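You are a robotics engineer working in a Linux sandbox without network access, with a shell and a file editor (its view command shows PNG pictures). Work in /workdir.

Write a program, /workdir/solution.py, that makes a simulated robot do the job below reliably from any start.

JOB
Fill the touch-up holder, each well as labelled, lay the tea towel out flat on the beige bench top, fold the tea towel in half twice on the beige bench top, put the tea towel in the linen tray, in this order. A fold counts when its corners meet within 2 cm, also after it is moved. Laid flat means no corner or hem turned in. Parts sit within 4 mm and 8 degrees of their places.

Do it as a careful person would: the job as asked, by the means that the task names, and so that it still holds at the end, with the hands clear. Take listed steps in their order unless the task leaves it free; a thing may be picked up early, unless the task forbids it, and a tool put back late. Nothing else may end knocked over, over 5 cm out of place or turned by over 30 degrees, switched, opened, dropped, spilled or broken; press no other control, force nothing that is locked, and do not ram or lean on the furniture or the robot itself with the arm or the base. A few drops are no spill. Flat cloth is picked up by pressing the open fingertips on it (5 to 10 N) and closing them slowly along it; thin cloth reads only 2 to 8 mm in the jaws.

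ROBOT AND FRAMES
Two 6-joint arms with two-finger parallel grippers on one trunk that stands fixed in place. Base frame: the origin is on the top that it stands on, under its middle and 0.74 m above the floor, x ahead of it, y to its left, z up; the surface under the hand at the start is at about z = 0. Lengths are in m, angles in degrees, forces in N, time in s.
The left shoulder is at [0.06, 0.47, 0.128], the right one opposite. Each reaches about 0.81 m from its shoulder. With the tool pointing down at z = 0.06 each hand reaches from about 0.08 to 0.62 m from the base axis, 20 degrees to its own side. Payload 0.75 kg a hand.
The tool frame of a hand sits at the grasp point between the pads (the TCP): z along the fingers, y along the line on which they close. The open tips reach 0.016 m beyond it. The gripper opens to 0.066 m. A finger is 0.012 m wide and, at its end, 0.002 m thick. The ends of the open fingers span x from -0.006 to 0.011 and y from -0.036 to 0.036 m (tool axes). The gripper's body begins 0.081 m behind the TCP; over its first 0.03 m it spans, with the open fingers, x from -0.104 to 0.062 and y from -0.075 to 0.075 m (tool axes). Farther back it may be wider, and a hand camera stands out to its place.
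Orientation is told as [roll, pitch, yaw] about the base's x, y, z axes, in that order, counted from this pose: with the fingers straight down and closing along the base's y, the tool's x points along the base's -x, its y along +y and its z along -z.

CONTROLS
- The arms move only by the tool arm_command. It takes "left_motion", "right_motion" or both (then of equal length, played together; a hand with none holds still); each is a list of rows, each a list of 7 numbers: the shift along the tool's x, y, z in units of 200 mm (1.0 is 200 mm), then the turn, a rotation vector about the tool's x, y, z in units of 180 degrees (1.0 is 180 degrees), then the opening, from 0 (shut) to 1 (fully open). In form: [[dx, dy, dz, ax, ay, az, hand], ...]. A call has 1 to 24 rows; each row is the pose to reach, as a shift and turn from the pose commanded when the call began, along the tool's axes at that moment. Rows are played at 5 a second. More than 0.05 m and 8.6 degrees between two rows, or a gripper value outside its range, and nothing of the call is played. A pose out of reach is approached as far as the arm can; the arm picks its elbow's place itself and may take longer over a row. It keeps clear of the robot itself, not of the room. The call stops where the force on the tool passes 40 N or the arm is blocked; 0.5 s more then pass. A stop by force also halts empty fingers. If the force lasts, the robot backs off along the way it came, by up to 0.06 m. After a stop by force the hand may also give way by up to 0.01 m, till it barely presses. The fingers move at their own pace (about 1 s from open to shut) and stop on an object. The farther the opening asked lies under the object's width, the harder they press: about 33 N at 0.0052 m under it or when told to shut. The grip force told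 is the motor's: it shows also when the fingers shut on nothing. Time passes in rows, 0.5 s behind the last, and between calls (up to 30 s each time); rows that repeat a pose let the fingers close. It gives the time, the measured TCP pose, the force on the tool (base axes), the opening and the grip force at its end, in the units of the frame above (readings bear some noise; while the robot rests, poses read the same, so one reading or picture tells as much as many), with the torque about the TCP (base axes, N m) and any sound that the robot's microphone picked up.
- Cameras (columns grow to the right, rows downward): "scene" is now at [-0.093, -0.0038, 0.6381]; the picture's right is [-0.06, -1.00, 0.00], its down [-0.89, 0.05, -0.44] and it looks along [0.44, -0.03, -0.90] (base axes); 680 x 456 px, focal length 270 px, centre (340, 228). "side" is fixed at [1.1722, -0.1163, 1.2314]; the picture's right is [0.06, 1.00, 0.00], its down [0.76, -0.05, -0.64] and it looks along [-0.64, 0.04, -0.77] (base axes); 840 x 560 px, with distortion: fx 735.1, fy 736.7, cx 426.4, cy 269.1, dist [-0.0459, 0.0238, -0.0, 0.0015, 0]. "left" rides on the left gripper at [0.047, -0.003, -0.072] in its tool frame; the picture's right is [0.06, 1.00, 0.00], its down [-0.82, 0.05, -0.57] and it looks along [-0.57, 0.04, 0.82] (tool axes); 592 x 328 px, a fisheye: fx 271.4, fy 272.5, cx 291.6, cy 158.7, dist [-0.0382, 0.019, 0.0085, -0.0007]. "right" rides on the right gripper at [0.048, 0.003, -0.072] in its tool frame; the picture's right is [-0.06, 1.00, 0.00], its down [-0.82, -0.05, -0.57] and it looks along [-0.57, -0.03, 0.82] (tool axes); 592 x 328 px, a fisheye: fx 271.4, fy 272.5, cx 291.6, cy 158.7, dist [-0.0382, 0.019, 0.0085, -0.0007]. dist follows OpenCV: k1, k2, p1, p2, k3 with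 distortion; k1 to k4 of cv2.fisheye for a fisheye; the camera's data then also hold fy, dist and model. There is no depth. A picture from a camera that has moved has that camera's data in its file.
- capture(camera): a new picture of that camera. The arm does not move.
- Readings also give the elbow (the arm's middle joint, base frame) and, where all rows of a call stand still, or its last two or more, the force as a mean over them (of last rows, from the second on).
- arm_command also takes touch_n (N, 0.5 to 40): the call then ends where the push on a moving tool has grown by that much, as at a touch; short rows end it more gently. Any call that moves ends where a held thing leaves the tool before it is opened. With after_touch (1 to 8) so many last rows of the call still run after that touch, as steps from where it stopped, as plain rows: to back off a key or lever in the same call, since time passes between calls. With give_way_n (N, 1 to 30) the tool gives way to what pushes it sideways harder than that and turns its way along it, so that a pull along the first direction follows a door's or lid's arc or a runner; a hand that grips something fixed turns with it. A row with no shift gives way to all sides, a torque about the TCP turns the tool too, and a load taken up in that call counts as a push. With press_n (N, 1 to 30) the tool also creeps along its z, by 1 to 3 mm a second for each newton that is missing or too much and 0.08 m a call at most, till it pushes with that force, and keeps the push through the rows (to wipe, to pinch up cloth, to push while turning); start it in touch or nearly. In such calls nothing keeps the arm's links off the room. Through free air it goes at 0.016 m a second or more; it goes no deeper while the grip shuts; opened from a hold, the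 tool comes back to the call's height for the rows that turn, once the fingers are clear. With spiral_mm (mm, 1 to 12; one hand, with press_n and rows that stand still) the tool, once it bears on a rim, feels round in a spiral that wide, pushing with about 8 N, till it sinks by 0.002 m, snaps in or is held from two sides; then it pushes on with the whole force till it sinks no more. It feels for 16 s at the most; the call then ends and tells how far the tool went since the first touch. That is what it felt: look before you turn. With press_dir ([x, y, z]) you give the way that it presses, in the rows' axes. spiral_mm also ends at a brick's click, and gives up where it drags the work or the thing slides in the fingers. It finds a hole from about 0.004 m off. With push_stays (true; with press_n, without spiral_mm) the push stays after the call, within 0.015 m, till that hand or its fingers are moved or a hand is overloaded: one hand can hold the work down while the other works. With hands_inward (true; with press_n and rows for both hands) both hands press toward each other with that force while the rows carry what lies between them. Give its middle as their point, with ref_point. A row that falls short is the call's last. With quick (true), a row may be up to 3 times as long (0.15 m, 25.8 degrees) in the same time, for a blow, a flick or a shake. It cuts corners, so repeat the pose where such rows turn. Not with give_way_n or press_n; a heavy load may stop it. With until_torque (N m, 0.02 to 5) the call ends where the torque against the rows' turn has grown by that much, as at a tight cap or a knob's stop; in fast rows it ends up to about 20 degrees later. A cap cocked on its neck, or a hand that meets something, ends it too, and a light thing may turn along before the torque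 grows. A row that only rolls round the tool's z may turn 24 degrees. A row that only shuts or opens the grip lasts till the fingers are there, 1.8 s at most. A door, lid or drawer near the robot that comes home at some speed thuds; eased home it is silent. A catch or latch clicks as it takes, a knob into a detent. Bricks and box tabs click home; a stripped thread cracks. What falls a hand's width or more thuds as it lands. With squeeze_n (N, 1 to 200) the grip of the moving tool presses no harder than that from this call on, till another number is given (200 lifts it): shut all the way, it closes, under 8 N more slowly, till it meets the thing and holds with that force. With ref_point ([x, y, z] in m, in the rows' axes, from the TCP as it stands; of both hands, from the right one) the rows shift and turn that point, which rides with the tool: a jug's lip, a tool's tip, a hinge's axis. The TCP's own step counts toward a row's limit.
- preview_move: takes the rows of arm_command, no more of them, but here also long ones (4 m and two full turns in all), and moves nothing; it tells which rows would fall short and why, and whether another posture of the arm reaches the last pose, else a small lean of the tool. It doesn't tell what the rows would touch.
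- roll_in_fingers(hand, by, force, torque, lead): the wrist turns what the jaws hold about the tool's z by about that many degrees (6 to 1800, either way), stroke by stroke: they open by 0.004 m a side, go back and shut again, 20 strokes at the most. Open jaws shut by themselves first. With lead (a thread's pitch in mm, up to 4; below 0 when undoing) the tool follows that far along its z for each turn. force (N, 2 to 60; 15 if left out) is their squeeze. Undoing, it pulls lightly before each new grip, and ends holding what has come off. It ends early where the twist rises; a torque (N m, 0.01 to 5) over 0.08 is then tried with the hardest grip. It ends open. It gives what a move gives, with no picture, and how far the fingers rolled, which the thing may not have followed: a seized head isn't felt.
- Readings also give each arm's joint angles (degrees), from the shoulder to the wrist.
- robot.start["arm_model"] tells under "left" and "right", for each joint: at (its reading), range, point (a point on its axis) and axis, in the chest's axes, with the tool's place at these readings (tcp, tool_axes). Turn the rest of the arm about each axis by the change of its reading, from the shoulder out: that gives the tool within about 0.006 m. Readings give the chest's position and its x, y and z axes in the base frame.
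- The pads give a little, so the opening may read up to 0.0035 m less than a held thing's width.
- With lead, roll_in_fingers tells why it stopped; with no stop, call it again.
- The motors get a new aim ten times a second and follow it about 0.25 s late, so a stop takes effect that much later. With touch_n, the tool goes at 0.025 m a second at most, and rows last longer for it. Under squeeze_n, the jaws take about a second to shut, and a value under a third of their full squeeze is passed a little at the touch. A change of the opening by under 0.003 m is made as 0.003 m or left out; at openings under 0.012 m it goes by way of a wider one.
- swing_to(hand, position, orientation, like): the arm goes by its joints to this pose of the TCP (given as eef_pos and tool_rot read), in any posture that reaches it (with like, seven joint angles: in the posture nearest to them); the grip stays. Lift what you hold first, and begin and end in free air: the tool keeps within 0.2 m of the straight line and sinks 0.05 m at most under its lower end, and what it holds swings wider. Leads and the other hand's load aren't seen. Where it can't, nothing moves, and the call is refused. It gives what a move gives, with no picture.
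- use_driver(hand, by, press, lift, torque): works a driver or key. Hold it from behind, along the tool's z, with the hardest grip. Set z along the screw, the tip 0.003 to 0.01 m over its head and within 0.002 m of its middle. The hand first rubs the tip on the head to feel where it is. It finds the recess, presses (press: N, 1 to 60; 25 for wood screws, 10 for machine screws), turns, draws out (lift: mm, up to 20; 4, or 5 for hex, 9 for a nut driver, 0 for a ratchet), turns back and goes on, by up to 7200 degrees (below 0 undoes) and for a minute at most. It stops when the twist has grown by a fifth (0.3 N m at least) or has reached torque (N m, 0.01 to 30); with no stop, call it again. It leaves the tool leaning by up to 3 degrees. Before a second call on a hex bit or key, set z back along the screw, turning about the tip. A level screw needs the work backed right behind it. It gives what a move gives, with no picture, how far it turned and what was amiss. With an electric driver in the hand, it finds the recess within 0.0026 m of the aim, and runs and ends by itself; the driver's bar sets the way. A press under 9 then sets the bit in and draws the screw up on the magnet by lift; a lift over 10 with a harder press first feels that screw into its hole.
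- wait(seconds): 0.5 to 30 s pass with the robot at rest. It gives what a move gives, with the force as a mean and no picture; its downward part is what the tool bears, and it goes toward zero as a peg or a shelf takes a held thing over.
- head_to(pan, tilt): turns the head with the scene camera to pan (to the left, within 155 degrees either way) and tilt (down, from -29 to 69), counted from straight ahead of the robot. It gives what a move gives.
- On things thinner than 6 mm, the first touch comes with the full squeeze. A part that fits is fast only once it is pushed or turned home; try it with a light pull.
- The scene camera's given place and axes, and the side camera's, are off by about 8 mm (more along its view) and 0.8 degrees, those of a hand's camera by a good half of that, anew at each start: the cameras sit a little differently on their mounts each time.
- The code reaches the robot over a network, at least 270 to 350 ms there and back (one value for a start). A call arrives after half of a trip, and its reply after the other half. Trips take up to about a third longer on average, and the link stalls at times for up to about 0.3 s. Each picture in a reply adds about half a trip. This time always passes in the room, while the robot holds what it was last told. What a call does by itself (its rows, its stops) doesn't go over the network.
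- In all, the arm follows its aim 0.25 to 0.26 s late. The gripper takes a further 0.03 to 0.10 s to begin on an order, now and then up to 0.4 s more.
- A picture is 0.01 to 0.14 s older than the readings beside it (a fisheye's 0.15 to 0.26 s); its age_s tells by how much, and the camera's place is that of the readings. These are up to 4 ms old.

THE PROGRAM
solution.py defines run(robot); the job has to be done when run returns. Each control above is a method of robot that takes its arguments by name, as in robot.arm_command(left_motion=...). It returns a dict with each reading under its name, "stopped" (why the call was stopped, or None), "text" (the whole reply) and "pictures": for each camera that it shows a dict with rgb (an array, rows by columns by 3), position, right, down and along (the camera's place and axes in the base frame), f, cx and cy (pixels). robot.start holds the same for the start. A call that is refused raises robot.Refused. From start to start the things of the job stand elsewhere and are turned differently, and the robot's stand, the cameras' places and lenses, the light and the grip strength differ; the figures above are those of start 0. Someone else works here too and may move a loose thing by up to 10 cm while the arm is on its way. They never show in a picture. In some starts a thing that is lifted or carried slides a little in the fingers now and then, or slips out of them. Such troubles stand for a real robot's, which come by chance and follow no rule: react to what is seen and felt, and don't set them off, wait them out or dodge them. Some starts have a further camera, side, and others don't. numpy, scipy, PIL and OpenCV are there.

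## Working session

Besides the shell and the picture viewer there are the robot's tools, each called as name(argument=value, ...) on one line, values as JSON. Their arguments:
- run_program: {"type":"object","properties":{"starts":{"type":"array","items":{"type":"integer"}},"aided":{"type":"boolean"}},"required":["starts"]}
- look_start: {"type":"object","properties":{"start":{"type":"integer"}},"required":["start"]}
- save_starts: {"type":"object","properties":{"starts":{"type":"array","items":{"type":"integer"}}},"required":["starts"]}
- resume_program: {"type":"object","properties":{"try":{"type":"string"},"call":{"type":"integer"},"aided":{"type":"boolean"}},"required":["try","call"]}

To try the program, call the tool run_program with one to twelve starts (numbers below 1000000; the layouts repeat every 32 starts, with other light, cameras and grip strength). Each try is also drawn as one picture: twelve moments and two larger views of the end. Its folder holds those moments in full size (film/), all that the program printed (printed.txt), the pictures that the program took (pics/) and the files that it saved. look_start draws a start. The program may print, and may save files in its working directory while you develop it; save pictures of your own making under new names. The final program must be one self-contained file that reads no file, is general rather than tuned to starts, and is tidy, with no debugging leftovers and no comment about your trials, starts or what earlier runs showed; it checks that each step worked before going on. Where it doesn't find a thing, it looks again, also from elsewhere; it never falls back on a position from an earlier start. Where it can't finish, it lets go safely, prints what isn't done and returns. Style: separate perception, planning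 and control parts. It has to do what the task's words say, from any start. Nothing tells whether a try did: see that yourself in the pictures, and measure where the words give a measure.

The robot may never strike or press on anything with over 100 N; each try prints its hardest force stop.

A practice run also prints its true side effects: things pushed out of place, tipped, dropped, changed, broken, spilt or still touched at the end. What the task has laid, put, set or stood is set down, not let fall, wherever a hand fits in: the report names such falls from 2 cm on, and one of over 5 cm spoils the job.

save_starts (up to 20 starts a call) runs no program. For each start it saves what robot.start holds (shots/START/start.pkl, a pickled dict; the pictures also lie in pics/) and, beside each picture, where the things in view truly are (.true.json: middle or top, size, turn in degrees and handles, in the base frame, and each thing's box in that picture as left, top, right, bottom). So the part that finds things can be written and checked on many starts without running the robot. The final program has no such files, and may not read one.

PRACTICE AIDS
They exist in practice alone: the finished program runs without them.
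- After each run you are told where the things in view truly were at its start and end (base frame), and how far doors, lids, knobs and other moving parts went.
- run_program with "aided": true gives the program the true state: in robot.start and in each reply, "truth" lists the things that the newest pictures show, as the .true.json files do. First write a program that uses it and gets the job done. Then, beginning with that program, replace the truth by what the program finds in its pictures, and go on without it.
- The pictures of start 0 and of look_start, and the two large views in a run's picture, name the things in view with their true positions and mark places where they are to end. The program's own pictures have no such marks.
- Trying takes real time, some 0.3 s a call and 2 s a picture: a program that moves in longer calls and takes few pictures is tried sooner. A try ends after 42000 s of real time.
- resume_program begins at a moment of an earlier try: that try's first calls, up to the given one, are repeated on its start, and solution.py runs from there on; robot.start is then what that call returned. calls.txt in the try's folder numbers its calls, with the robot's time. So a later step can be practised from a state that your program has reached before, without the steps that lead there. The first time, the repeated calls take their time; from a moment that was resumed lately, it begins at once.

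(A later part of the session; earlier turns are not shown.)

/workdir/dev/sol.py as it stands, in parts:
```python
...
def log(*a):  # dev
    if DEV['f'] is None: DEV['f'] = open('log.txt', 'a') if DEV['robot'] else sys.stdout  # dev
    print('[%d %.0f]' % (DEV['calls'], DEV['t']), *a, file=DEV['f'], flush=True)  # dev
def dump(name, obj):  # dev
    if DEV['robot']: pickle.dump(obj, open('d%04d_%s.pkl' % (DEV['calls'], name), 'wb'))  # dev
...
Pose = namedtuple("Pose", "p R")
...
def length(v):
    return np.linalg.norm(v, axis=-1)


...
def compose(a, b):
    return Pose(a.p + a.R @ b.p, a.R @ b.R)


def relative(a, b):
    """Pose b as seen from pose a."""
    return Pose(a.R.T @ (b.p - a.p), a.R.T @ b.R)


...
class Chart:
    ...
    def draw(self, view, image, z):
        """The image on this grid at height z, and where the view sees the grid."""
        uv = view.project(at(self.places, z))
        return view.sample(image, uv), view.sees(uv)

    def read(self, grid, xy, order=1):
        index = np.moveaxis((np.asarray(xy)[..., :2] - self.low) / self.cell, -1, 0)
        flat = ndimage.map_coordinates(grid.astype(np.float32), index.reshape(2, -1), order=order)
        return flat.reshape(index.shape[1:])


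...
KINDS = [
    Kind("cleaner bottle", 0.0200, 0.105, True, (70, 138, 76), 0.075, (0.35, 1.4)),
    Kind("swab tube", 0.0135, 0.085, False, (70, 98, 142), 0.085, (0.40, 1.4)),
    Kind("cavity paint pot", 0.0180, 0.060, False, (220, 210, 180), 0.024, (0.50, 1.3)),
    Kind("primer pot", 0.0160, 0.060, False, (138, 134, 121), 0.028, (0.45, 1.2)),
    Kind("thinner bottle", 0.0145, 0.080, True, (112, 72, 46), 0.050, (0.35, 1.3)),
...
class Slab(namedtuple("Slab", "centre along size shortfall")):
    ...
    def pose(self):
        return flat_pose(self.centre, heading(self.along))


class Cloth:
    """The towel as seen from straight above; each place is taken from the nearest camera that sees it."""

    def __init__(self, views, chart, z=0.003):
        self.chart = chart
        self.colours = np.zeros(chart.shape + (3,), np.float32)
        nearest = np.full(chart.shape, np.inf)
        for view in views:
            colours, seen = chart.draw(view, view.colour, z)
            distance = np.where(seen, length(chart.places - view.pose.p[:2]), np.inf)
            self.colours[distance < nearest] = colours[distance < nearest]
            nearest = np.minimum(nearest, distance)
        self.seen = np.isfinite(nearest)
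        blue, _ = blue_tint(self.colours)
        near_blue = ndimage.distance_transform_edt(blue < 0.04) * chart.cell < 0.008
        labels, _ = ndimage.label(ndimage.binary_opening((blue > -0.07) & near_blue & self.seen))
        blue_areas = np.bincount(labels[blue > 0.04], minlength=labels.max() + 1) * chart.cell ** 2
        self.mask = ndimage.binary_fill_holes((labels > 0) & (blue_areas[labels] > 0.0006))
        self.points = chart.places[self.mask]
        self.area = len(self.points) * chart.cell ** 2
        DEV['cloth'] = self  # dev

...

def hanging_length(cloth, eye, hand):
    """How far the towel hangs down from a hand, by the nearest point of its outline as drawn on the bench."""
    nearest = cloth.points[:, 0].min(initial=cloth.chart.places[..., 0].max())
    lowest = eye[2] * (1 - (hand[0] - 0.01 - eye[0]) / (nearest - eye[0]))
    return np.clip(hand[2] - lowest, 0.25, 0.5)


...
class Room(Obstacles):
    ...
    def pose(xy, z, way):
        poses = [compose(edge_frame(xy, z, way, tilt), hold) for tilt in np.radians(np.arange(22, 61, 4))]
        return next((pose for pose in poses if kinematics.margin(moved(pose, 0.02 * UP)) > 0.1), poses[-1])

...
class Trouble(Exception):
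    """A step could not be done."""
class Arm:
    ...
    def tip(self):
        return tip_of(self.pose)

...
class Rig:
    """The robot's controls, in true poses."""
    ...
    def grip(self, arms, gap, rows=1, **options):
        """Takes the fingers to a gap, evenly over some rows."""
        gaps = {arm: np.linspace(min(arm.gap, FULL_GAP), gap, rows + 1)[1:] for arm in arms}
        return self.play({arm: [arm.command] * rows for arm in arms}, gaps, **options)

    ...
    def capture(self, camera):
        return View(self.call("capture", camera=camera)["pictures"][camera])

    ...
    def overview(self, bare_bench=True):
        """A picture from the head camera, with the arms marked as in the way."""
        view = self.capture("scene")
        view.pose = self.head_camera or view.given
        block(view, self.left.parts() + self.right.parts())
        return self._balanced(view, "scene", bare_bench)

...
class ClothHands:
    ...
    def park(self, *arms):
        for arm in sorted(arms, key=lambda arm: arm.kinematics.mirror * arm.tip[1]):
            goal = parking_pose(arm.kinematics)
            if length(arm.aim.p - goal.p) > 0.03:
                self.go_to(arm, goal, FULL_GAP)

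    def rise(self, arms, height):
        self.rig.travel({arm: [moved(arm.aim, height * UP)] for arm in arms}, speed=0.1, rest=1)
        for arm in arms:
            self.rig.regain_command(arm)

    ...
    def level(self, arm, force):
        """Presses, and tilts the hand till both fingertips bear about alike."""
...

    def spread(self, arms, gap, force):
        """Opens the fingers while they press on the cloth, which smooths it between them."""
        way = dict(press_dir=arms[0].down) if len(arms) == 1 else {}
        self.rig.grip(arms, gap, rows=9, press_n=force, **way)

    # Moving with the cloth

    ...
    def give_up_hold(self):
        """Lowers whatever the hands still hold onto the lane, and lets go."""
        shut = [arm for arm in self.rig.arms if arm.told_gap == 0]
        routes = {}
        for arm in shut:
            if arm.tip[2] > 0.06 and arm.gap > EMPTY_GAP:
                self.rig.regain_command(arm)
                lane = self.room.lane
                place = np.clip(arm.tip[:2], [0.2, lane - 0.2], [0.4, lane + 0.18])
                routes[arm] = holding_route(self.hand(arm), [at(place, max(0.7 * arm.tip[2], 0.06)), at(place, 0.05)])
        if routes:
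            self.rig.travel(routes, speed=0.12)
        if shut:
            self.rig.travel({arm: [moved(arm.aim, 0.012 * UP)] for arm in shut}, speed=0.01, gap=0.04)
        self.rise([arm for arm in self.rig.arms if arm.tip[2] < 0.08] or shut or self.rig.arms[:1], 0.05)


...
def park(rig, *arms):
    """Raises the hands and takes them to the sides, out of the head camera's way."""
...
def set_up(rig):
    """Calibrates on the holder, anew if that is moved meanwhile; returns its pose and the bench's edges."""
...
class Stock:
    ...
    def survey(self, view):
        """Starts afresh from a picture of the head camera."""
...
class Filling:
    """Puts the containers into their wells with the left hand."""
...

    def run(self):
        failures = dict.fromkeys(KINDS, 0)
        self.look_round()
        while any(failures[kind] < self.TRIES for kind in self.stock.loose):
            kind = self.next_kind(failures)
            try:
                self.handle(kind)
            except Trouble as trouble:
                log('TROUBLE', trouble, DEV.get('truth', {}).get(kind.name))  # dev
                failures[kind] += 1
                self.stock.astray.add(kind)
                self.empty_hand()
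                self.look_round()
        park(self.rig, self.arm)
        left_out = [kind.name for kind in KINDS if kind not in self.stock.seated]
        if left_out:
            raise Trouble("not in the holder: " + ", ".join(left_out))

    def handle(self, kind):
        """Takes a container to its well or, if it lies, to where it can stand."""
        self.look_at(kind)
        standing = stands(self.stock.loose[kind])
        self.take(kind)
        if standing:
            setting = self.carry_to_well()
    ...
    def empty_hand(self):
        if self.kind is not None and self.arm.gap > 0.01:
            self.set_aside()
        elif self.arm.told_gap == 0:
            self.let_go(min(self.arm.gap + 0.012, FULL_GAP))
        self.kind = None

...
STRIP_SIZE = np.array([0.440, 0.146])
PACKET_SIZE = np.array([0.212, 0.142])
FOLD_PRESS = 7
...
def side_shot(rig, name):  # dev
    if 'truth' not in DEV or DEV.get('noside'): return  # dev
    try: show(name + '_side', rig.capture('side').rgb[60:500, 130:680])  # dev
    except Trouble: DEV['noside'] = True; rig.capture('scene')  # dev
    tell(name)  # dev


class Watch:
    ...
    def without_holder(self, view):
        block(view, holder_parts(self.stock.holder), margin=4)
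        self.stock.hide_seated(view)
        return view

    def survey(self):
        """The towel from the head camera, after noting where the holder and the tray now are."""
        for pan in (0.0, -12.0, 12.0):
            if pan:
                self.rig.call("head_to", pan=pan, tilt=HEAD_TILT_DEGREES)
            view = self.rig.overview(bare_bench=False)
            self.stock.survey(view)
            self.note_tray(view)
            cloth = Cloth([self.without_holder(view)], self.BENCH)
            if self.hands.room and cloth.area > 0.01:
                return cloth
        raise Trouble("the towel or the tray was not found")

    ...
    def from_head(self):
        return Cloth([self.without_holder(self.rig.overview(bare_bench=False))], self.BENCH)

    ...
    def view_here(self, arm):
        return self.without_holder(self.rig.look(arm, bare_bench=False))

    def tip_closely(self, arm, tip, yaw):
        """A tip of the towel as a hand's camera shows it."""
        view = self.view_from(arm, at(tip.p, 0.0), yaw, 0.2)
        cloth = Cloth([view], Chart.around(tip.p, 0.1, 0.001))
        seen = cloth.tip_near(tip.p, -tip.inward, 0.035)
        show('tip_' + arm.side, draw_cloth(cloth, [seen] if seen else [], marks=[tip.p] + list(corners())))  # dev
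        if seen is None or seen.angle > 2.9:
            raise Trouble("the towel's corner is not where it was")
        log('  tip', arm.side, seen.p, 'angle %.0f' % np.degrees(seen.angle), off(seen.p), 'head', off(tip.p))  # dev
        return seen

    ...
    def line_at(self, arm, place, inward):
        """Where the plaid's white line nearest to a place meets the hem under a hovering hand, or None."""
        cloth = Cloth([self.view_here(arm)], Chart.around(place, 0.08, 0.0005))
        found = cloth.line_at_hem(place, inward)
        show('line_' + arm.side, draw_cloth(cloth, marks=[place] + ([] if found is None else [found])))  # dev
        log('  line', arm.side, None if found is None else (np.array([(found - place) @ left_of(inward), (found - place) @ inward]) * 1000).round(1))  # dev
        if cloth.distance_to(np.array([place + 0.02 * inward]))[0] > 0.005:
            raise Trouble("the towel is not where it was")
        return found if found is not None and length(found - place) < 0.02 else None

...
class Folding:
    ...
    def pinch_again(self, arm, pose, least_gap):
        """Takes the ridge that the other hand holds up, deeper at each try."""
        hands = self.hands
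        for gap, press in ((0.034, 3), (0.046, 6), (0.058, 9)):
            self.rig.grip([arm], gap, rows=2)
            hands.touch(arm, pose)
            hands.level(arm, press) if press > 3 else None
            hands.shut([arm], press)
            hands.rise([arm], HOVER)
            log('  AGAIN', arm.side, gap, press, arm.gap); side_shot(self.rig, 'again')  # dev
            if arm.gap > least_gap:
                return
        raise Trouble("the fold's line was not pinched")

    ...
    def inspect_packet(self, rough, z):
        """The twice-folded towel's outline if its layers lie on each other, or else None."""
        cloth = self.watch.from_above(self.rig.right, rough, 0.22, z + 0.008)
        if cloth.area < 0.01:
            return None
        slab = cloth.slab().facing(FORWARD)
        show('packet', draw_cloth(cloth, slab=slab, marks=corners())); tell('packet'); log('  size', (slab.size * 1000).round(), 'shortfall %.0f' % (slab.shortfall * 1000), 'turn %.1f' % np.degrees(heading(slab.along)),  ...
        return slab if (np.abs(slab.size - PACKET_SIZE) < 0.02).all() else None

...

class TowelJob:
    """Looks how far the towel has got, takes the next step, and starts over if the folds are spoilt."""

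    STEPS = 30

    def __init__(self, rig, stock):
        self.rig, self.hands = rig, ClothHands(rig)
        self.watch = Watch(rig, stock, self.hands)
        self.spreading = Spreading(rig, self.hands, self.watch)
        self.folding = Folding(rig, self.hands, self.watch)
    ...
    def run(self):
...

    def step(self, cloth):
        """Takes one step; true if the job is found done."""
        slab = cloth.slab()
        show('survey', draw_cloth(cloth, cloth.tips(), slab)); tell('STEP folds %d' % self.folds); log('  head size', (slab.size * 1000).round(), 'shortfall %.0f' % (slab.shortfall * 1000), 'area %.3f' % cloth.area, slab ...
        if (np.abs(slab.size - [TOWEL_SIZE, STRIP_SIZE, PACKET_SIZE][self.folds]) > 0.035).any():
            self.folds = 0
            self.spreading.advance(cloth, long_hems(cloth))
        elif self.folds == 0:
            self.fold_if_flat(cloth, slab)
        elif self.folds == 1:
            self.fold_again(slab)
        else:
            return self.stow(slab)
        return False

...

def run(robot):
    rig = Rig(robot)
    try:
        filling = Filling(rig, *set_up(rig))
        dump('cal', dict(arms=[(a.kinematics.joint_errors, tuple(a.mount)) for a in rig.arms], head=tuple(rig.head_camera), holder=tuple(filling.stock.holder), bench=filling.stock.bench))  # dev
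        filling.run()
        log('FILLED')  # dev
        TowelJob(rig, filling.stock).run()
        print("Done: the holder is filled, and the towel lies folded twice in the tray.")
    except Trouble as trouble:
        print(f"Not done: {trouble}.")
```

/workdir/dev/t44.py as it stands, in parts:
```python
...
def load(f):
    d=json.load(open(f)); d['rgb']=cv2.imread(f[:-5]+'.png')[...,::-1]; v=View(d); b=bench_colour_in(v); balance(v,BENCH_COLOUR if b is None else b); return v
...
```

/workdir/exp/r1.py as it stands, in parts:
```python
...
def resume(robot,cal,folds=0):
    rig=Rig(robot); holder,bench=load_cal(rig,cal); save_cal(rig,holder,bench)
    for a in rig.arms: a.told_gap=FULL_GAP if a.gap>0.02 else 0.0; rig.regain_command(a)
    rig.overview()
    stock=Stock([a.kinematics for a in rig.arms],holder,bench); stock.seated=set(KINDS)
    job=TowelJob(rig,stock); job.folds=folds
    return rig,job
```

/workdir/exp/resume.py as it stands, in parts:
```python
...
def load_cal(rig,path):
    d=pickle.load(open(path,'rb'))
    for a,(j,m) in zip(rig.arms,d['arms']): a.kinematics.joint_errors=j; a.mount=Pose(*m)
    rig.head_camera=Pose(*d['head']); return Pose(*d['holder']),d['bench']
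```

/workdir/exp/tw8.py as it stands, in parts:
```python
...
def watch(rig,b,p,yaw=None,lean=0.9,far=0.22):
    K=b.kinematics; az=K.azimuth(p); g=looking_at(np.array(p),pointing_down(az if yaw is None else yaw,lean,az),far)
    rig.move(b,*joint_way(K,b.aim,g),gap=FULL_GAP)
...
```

```bash
cd /workdir; cat exp/resume.py; grep -n "head_camera" src/*.py; cat src/20_see_base.py | sed -n 1,230p
```

```text
def save_cal(rig,holder,bench):
    key=tuple(np.round(DEV['truth']['cleaner bottle']['centre'][:2],2)) if 'truth' in DEV else None
    pickle.dump(dict(arms=[(a.kinematics.joint_errors,tuple(a.mount)) for a in rig.arms],head=tuple(rig.head_camera),holder=tuple(holder),bench=bench),open('cal.pkl','wb'))
def load_cal(rig,path):
    d=pickle.load(open(path,'rb'))
    for a,(j,m) in zip(rig.arms,d['arms']): a.kinematics.joint_errors=j; a.mount=Pose(*m)
    rig.head_camera=Pose(*d['head']); return Pose(*d['holder']),d['bench']
src/40_control.py:86:        self.head_camera = None
src/40_control.py:189:        view.pose = self.head_camera or view.given
src/50_setup.py:63:        view.pose = rig.head_camera = compose(holder, camera)
src/52_towel.py:248:        hang = hanging_length(self.watch.from_head(), self.rig.head_camera.p, arm.tip)
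src/52_towel.py:512:        dump('cal', dict(arms=[(a.kinematics.joint_errors, tuple(a.mount)) for a in rig.arms], head=tuple(rig.head_camera), holder=tuple(filling.stock.holder), bench=filling.stock.bench))  # dev


# ======================================================================================
# Perception: colours, edges and the robot's own body
# ======================================================================================

BENCH_COLOUR = np.array([170.0, 150.0, 112.0], np.float32)
POST_RADIUS = 0.035
FOOT_RADIUS = 0.11


def ring(radius, z, count=16):
    return at(radius * direction(np.arange(count) * 2 * np.pi / count), z)


def box(*axes):
    return np.array(list(itertools.product(*axes)), float)


def finger_parts(gap):
    """Convex parts of the two fingers, as points in the tool frame."""
    sections = [(0.016, -0.003, 0.010, 0.003), (-0.025, -0.016, 0.017, 0.021),
                (-0.045, -0.021, 0.024, 0.040), (-0.081, -0.026, 0.028, 0.044)]
    parts = []
    for side in (-1, 1):
        cuts = [box((x0, x1), (side * gap / 2, side * (gap / 2 + thick)), (z,)) for z, x0, x1, thick in sections]
        parts += [np.vstack(pair) for pair in zip(cuts, cuts[1:])]
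    return parts


def hand_parts():
    """Convex parts of the hand behind the fingers: its body, its camera and the wrist."""
    return [box((-0.104, 0.062), (-0.03, 0.03), (-0.081, -0.135)),
            box((-0.035, 0.035), (-0.078, 0.078), (-0.081, -0.135)),
            box((0.030, 0.070), (-0.022, 0.022), (-0.062, -0.10)),
            box((-0.04, 0.04), (-0.04, 0.04), (-0.135, -0.23))]


def arm_parts(kinematics, joints, gap):
    """Convex parts of an arm from its shoulder outward, in the base frame."""
    elbow, wrist, tool = kinematics.links(joints)
    ball = np.vstack([ring(1.0, 0.0, 8), ring(0.7, 0.7, 8), ring(0.7, -0.7, 8), [UP, -UP]])
    links = [np.vstack([kinematics.shoulder + 0.05 * ball, elbow + 0.055 * ball]),
             np.vstack([elbow + 0.05 * ball, wrist + 0.045 * ball])]
    return links + [placed(tool, part) for part in hand_parts() + finger_parts(gap)]


def foot_parts(kinematics):
    foot = at(kinematics.shoulder, 0.0)
    return [foot + ring(FOOT_RADIUS, 0.01), foot + np.vstack([ring(0.075, 0.0), ring(0.07, 0.16)])]


def block(view, parts, margin=2):
    """Marks these convex bodies, grown by a margin in pixels, as hiding what lies behind."""
    mask = np.zeros_like(view.blocked)
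    for part in parts:
        mask |= view.outline_of(part)
    view.blocked |= cv2.dilate(mask, np.ones((2 * margin + 1,) * 2, np.uint8))


def bench_colour_in(view):
    """The bench top's colour in this picture, or None where too little of it shows."""
    rows, cols = np.mgrid[:view.rgb.shape[0]:4, :view.rgb.shape[1]:4]
    spot = view.on_level(np.stack([cols, rows], -1), 0.0)
    colour = view.rgb[rows, cols].astype(np.float32)
    r, g, b = np.moveaxis(colour, -1, 0)
    on_bench = (spot[..., 0] > -0.03) & (spot[..., 0] < 0.55) & (np.abs(spot[..., 1] + 0.05) < 0.55)
    beige = (g > 0.8 * r) & (g < 1.02 * r) & (b > 0.5 * r) & (b < 0.9 * g) & (r > 70)
    good = on_bench & beige & (view.blocked[rows, cols] == 0)
    if good.sum() < 150:
        return None
    lit = colour[good][r[good] >= np.percentile(r[good], 30)]
    return np.median(lit, axis=0)


def balance(view, bench):
    """Gives the view its colours as they would be if the bench had its standard colour."""
    view.colour = cv2.GaussianBlur(view.rgb.astype(np.float32), (0, 0), 0.6) * (BENCH_COLOUR / bench)


def chromaticity(colour):
    colour = np.asarray(colour, np.float32) + 4.0
    return colour / colour.sum(axis=-1, keepdims=True)


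def likeness(colours, colour, hue_tolerance, darkest=0.55, brightest=1.35):
    """From 0 to 1, how well pixels fit a colour under more or less light."""
    hue = length(chromaticity(colours) - chromaticity(colour)) / hue_tolerance
    light = np.log((colours.sum(axis=-1) + 1) / np.sum(colour))
    off = (light - np.clip(light, np.log(darkest), np.log(brightest))) / 0.12
    return np.exp(-0.5 * (hue ** 2 + off ** 2) ** 2).astype(np.float32)


class Chart:
    """A grid on a level plane, onto which pictures are drawn as seen from straight above."""

    def __init__(self, low, high, cell):
        self.low, self.cell = np.asarray(low, float)[:2], cell
        self.shape = tuple(np.round((np.asarray(high)[:2] - self.low) / cell).astype(int) + 1)
        self.places = self.low + cell * np.stack(np.indices(self.shape), axis=-1)

    @classmethod
    def around(cls, centre, reach, cell):
        reach = cell * np.ceil(reach / cell)
        return cls(np.asarray(centre)[:2] - reach, np.asarray(centre)[:2] + reach, cell)

    def draw(self, view, image, z):
        """The image on this grid at height z, and where the view sees the grid."""
        uv = view.project(at(self.places, z))
        return view.sample(image, uv), view.sees(uv)

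    def read(self, grid, xy, order=1):
        index = np.moveaxis((np.asarray(xy)[..., :2] - self.low) / self.cell, -1, 0)
        flat = ndimage.map_coordinates(grid.astype(np.float32), index.reshape(2, -1), order=order)
        return flat.reshape(index.shape[1:])


def blue_tint(colours):
    """How blue pixels are, and how far that blue tends from cyan (0) to violet (1)."""
    r, g, b = np.moveaxis(chromaticity(colours), -1, 0)
    return b - r, (b - g) / np.maximum(b - r, 0.02)


def largest_patch(mask):
    labels, count = ndimage.label(mask)
    if count == 0:
        return np.zeros(mask.shape, bool)
    return labels == np.bincount(labels[labels > 0]).argmax()


def find_bench(view):
    """The bench top's far edge (x) and its left edge (y), from the head camera."""
    def edge(low, high, axis):
        chart = Chart(low, high, 0.004)
        steps = []
        for slant in np.radians(np.arange(-3, 3.1, 0.5)):
            middle = chart.places.mean(axis=(0, 1))
            uv = view.project(at(middle + (chart.places - middle) @ about_z(slant)[:2, :2], 0.0))
            colours, seen = np.moveaxis(view.sample(view.colour, uv), axis, 0), np.moveaxis(view.sees(uv), axis, 0)
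            beige = likeness(colours[:-4], BENCH_COLOUR, 0.03, 0.55, 1.6) * seen[:-4] * seen[4:]
            step = np.minimum(length(colours[4:] - colours[:-4]), 18.0)
            steps.append((step * beige).mean(axis=1))
        steps = ndimage.uniform_filter1d(np.max(steps, axis=0), 3)
        peaks = (steps == ndimage.maximum_filter1d(steps, 9)) & (steps > 0.75 * steps.max())
        return low[axis] + chart.cell * (peaks.argmax() + 2)

    far = edge((0.40, -0.55), (0.80, 0.55), 0)
    return np.array([far, edge((far - 0.35, 0.48), (far - 0.02, 0.85), 1)])


def find_edges(view, image, uv, normals, reach):
    """Along each normal, the place within reach (pixels) where the image rises most, and that rise."""
    steps = np.linspace(-1, 1, 33) * (np.broadcast_to(reach, len(uv))[:, None] + 1.5)
    lines = uv[:, None] + steps[..., None] * normals[:, None]
    across = left_of(normals)[:, None]

    def strip(shift):
        return sum(view.sample(image, lines + shift * normals[:, None] + k * across) for k in (-1, 0, 1)) / 3

    rise = strip(1.0) - strip(-1.0)
    if rise.ndim == 3:
        rise = length(rise)
    best = rise[:, 1:-1].argmax(axis=1) + 1
    rows = np.arange(len(uv))
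    before, peak, after = rise[rows, best - 1], rise[rows, best], rise[rows, best + 1]
    fraction = np.clip(0.5 * (before - after) / np.minimum(before - 2 * peak + after, -1e-6), -1, 1)
    found = lines[rows, best] + (fraction * (steps[:, 1] - steps[:, 0]))[:, None] * normals
    usable = view.sees(found - 2 * normals) & view.sees(found + 2 * normals) & (peak >= np.maximum(before, after))
    return found, np.where(usable, peak, 0.0)


def fit_edges(view, image, model, spread, reaches, least_rise):
    """Fits a model's edges to a picture.

    model(x) gives pixel positions and the unit normals along which the image rises; spread is how far
    each parameter is expected to be from zero. Returns x and, for each edge point, whether it fits.
    """
    spread = np.asarray(spread, float)
    x = np.zeros(len(spread))
    for reach in reaches:
        uv, normals = model(x)
        found, rise = find_edges(view, image, uv, normals, reach)
        weight = np.clip(rise / least_rise - 1, 0, 1)
        slopes = np.stack([((model(x + 0.01 * step)[0] - uv) * normals).sum(1) / 0.01
                           for step in np.diag(spread)], axis=1)
        miss = ((found - uv) * normals).sum(1)
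        move, scale = np.zeros(len(x)), max(0.5, 0.3 * reach)
        for _ in range(8):
            w = 0.3 * weight / (scale ** 2 + (miss - slopes @ move) ** 2)
            move = np.linalg.solve(slopes.T @ (slopes * w[:, None]) + np.eye(len(x)),
                                   slopes.T @ (w * miss) - x / spread)
        x = x + move * spread
    return x, (weight > 0) & (np.abs(miss - slopes @ move) < 1.2)


def fingertip_edges(gap):
    """Points on the fingertips' outlines in the tool frame, and for each a point just further on."""
    points, onward = [], []
    for side in (-1, 1):
        def corner(x, thick, z):
            return np.array([x, side * (gap / 2 + thick), z])
        for a, b, count in ((corner(0.009, 0, 0.016), corner(-0.001, 0, 0.016), 6),
                            (corner(0.015, 0.0147, -0.015), corner(0.009, 0.0009, 0.016), 14),
                            (corner(-0.001, 0, 0.016), corner(-0.0147, 0.0034, -0.025), 14)):
            line = a + np.linspace(0.15, 0.85, count)[:, None] * (b - a)
            points.append(line)
            onward.append(line - side * 0.001 * unit(b - a))
    return np.vstack(points), np.vstack(onward)


def find_camera_mount(view, given_mount, gap):
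    """A hand camera's true pose in the tool frame, from where the open fingertips show; None if they do not."""
    points, onward = fingertip_edges(gap)
    shade = np.log(cv2.GaussianBlur(view.rgb.astype(np.float32).mean(axis=2), (0, 0), 0.8) + 10)

    def edges(error):
        mount = nudged(given_mount, error)
        uv, ahead = (view.pixels((p - mount.p) @ mount.R) for p in (points, onward))
        return uv, -left_of(unit(ahead - uv))

    shifts = box(*[np.arange(-0.014, 0.0141, 0.001)] * 3)
    uv = view.pixels((points - given_mount.p - shifts[:, None]) @ given_mount.R)
    normals = edges(np.zeros(6))[1]
    rise = view.sample(shade, uv + 3 * normals) - view.sample(shade, uv - 3 * normals)
    rough = np.append(shifts[np.clip(rise, -0.5, 0.5).mean(axis=1).argmax()], np.zeros(3))
    light = np.exp(shade)
    fine, fits = fit_edges(view, light, lambda x: edges(rough + x), [0.004] * 3 + [0.003] * 3, (4, 3, 2), 6.0)
    return nudged(given_mount, rough + fine) if fits.mean() > 0.6 else None
```

```bash
cd /workdir; python3 - <<'E'
import re
def sub(f,a,b,n=1):
    s=open(f).read(); assert s.count(a)>=1,(f,a); 
    if n==1: assert s.count(a)==1,(f,a,s.count(a))
    open(f,'w').write(s.replace(a,b))
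sub('src/40_control.py',"        self.head_camera = None\n","        self.head_mount = Pose(np.zeros(3), np.eye(3))\n")
sub('src/40_control.py',"view.pose = self.head_camera or view.given","view.pose = compose(view.given, self.head_mount)")
sub('src/50_setup.py',"        view.pose = rig.head_camera = compose(holder, camera)\n","        view.pose = compose(holder, camera)\n        rig.head_mount = relative(view.given, view.pose)\n")
sub('src/23_see_towel.py','''    """The towel as seen from straight above; each place is taken from the nearest camera that sees it."""

    def __init__(self, views, chart, z=0.003):
        self.chart = chart
        self.colours = np.zeros(chart.shape + (3,), np.float32)
        nearest = np.full(chart.shape, np.inf)
        for view in views:
            colours, seen = chart.draw(view, view.colour, z)
            distance = np.where(seen, length(chart.places - view.pose.p[:2]), np.inf)
            self.colours[distance < nearest] = colours[distance < nearest]
            nearest = np.minimum(nearest, distance)
        self.seen = np.isfinite(nearest)
''','''    """The towel in a view, drawn on a level plane as if seen from straight above."""

    def __init__(self, view, chart, z=0.003):
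        self.chart, self.eye = chart, view.pose.p
        colours, self.seen = chart.draw(view, view.colour, z)
        self.colours = colours * self.seen[..., None]
''')
sub('src/23_see_towel.py','def hanging_length(cloth, eye, hand):','def hanging_length(cloth, hand):')
sub('src/23_see_towel.py',"    nearest = cloth.points[:, 0].min(initial=cloth.chart.places[..., 0].max())\n","    eye, nearest = cloth.eye, cloth.points[:, 0].min(initial=cloth.chart.places[..., 0].max())\n")
f='src/52_towel.py'
s=open(f).read()
s=s.replace("Cloth([self.without_holder(view)], ","Cloth(self.without_holder(view), ").replace("Cloth([self.without_holder(self.rig.overview(bare_bench=False))], ","Cloth(self.without_holder(self.rig.overview(bare_bench=False)), ").replace("Cloth([view], ","Cloth(view, ").replace("Cloth([self.view_here(arm)], ","Cloth(self.view_here(arm), ")
assert 'Cloth([' not in s
open(f,'w').write(s)
sub(f,"self.watch.from_head(), self.rig.head_camera.p, arm.tip)","self.watch.from_head(), arm.tip)")
sub(f,"PACKET_SIZE = np.array([0.212, 0.142])","PACKET_SIZE = np.array([0.220, 0.152])")
sub(f,"self.rig.right, rough, 0.22, z + 0.008)","self.rig.right, rough, 0.30, z + 0.008)")
sub(f,"            hands.level(arm, press) if press > 3 else None\n","            if press > 3:\n                hands.level(arm, press)\n")
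s=open(f).read()
i=s.index("    def run(self):\n        for _ in range(self.STEPS)"); j=s.index("    def step(self, cloth):")
s=s[:i]+'''    def run(self):
        for _ in range(self.STEPS):
            try:
                done = self.step(self.watch.survey())
                self.hands.park(*self.rig.arms)
                if done:
                    return
            except Trouble as trouble:
                log('TROUBLE', trouble); side_shot(self.rig, 'trouble')  # dev
                self.withdraw()
        raise Trouble("no tries are left")

    def undone(self):
        return TOWEL_STEPS[self.folds:]

    def withdraw(self):
        """Lets go of the towel and takes the hands to the sides."""
        if self.hands.room:
            with contextlib.suppress(Trouble):
                self.hands.give_up_hold()
            with contextlib.suppress(Trouble):
                self.hands.park(*self.rig.arms)

'''+s[j:]
i=s.index("def run(robot):")
s=s[:i]+'''def run(robot):
    rig, stage = Rig(robot), None
    try:
        stage = Filling(rig, *set_up(rig))
        dump('cal', dict(arms=[(a.kinematics.joint_errors, tuple(a.mount)) for a in rig.arms], head_mount=tuple(rig.head_mount), holder=tuple(stage.stock.holder), bench=stage.stock.bench))  # dev
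        stage.run()
        log('FILLED')  # dev
        stage = TowelJob(rig, stage.stock)
        stage.run()
        log('DONE'); side_shot(rig, 'end')  # dev
        print("Done: the holder is filled, and the towel lies folded twice in the tray.")
    except Trouble as trouble:
        if stage:
            stage.withdraw()
        undone = stage.undone() if stage else ["filling the holder"] + TOWEL_STEPS
        print(f"Stopped, as {trouble}. Not done: {', '.join(undone)}.")
'''
s=s.replace('''class TowelJob:
''','''TOWEL_STEPS = ["laying the towel flat and folding it", "folding the towel again", "putting the towel in the tray"]


class TowelJob:
''')
open(f,'w').write(s)
f='src/51_fill.py'
sub(f,'''        left_out = [kind.name for kind in KINDS if kind not in self.stock.seated]
        if left_out:
            raise Trouble("not in the holder: " + ", ".join(left_out))
''','''        if len(self.stock.seated) < len(KINDS):
            raise Trouble("a container was not found or could not be set in its well")

    def undone(self):
        return [f"setting the {kind.name} in its well" for kind in KINDS if kind not in self.stock.seated] + TOWEL_STEPS

    def withdraw(self):
        """Sets down what the hand holds and takes it to the side."""
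        with contextlib.suppress(Trouble):
            self.empty_hand()
            park(self.rig, self.arm)
''')
f='src/41_control_cloth.py'
sub(f,'''        self.rise([arm for arm in self.rig.arms if arm.tip[2] < 0.08] or shut or self.rig.arms[:1], 0.05)
''','''        low = [arm for arm in self.rig.arms if arm.tip[2] < 0.08 or arm in shut]
        if low:
            self.rise(low, 0.05)
''')
sub(f,'''    def spread(self, arms, gap, force):
        """Opens the fingers while they press on the cloth, which smooths it between them."""
        way = dict(press_dir=arms[0].down) if len(arms) == 1 else {}
        self.rig.grip(arms, gap, rows=9, press_n=force, **way)

''','')
open('exp/resume.py','w').write('''def load_cal(rig,path):
    d=pickle.load(open(path,'rb'))
    for a,(j,m) in zip(rig.arms,d['arms']): a.kinematics.joint_errors=j; a.mount=Pose(*m)
    rig.head_mount=Pose(*d['head_mount']) if 'head_mount' in d else relative(rig.capture('scene').given,Pose(*d['head']))
    return Pose(*d['holder']),d['bench']
def save_cal(rig,holder,bench):
    dump('cal', dict(arms=[(a.kinematics.joint_errors, tuple(a.mount)) for a in rig.arms], head_mount=tuple(rig.head_mount), holder=tuple(holder), bench=bench))
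''')
E
grep -n "spread(" src/*.py; grep -n "Cloth(\[" dev/*.py exp/*.py | grep -v sol.py | wc -l; python3 build.py dev; python3 -m pyflakes solution.py 2>&1 | head
```

```text
3
built dev 2950 lines
python3.13: No module named pyflakes
```

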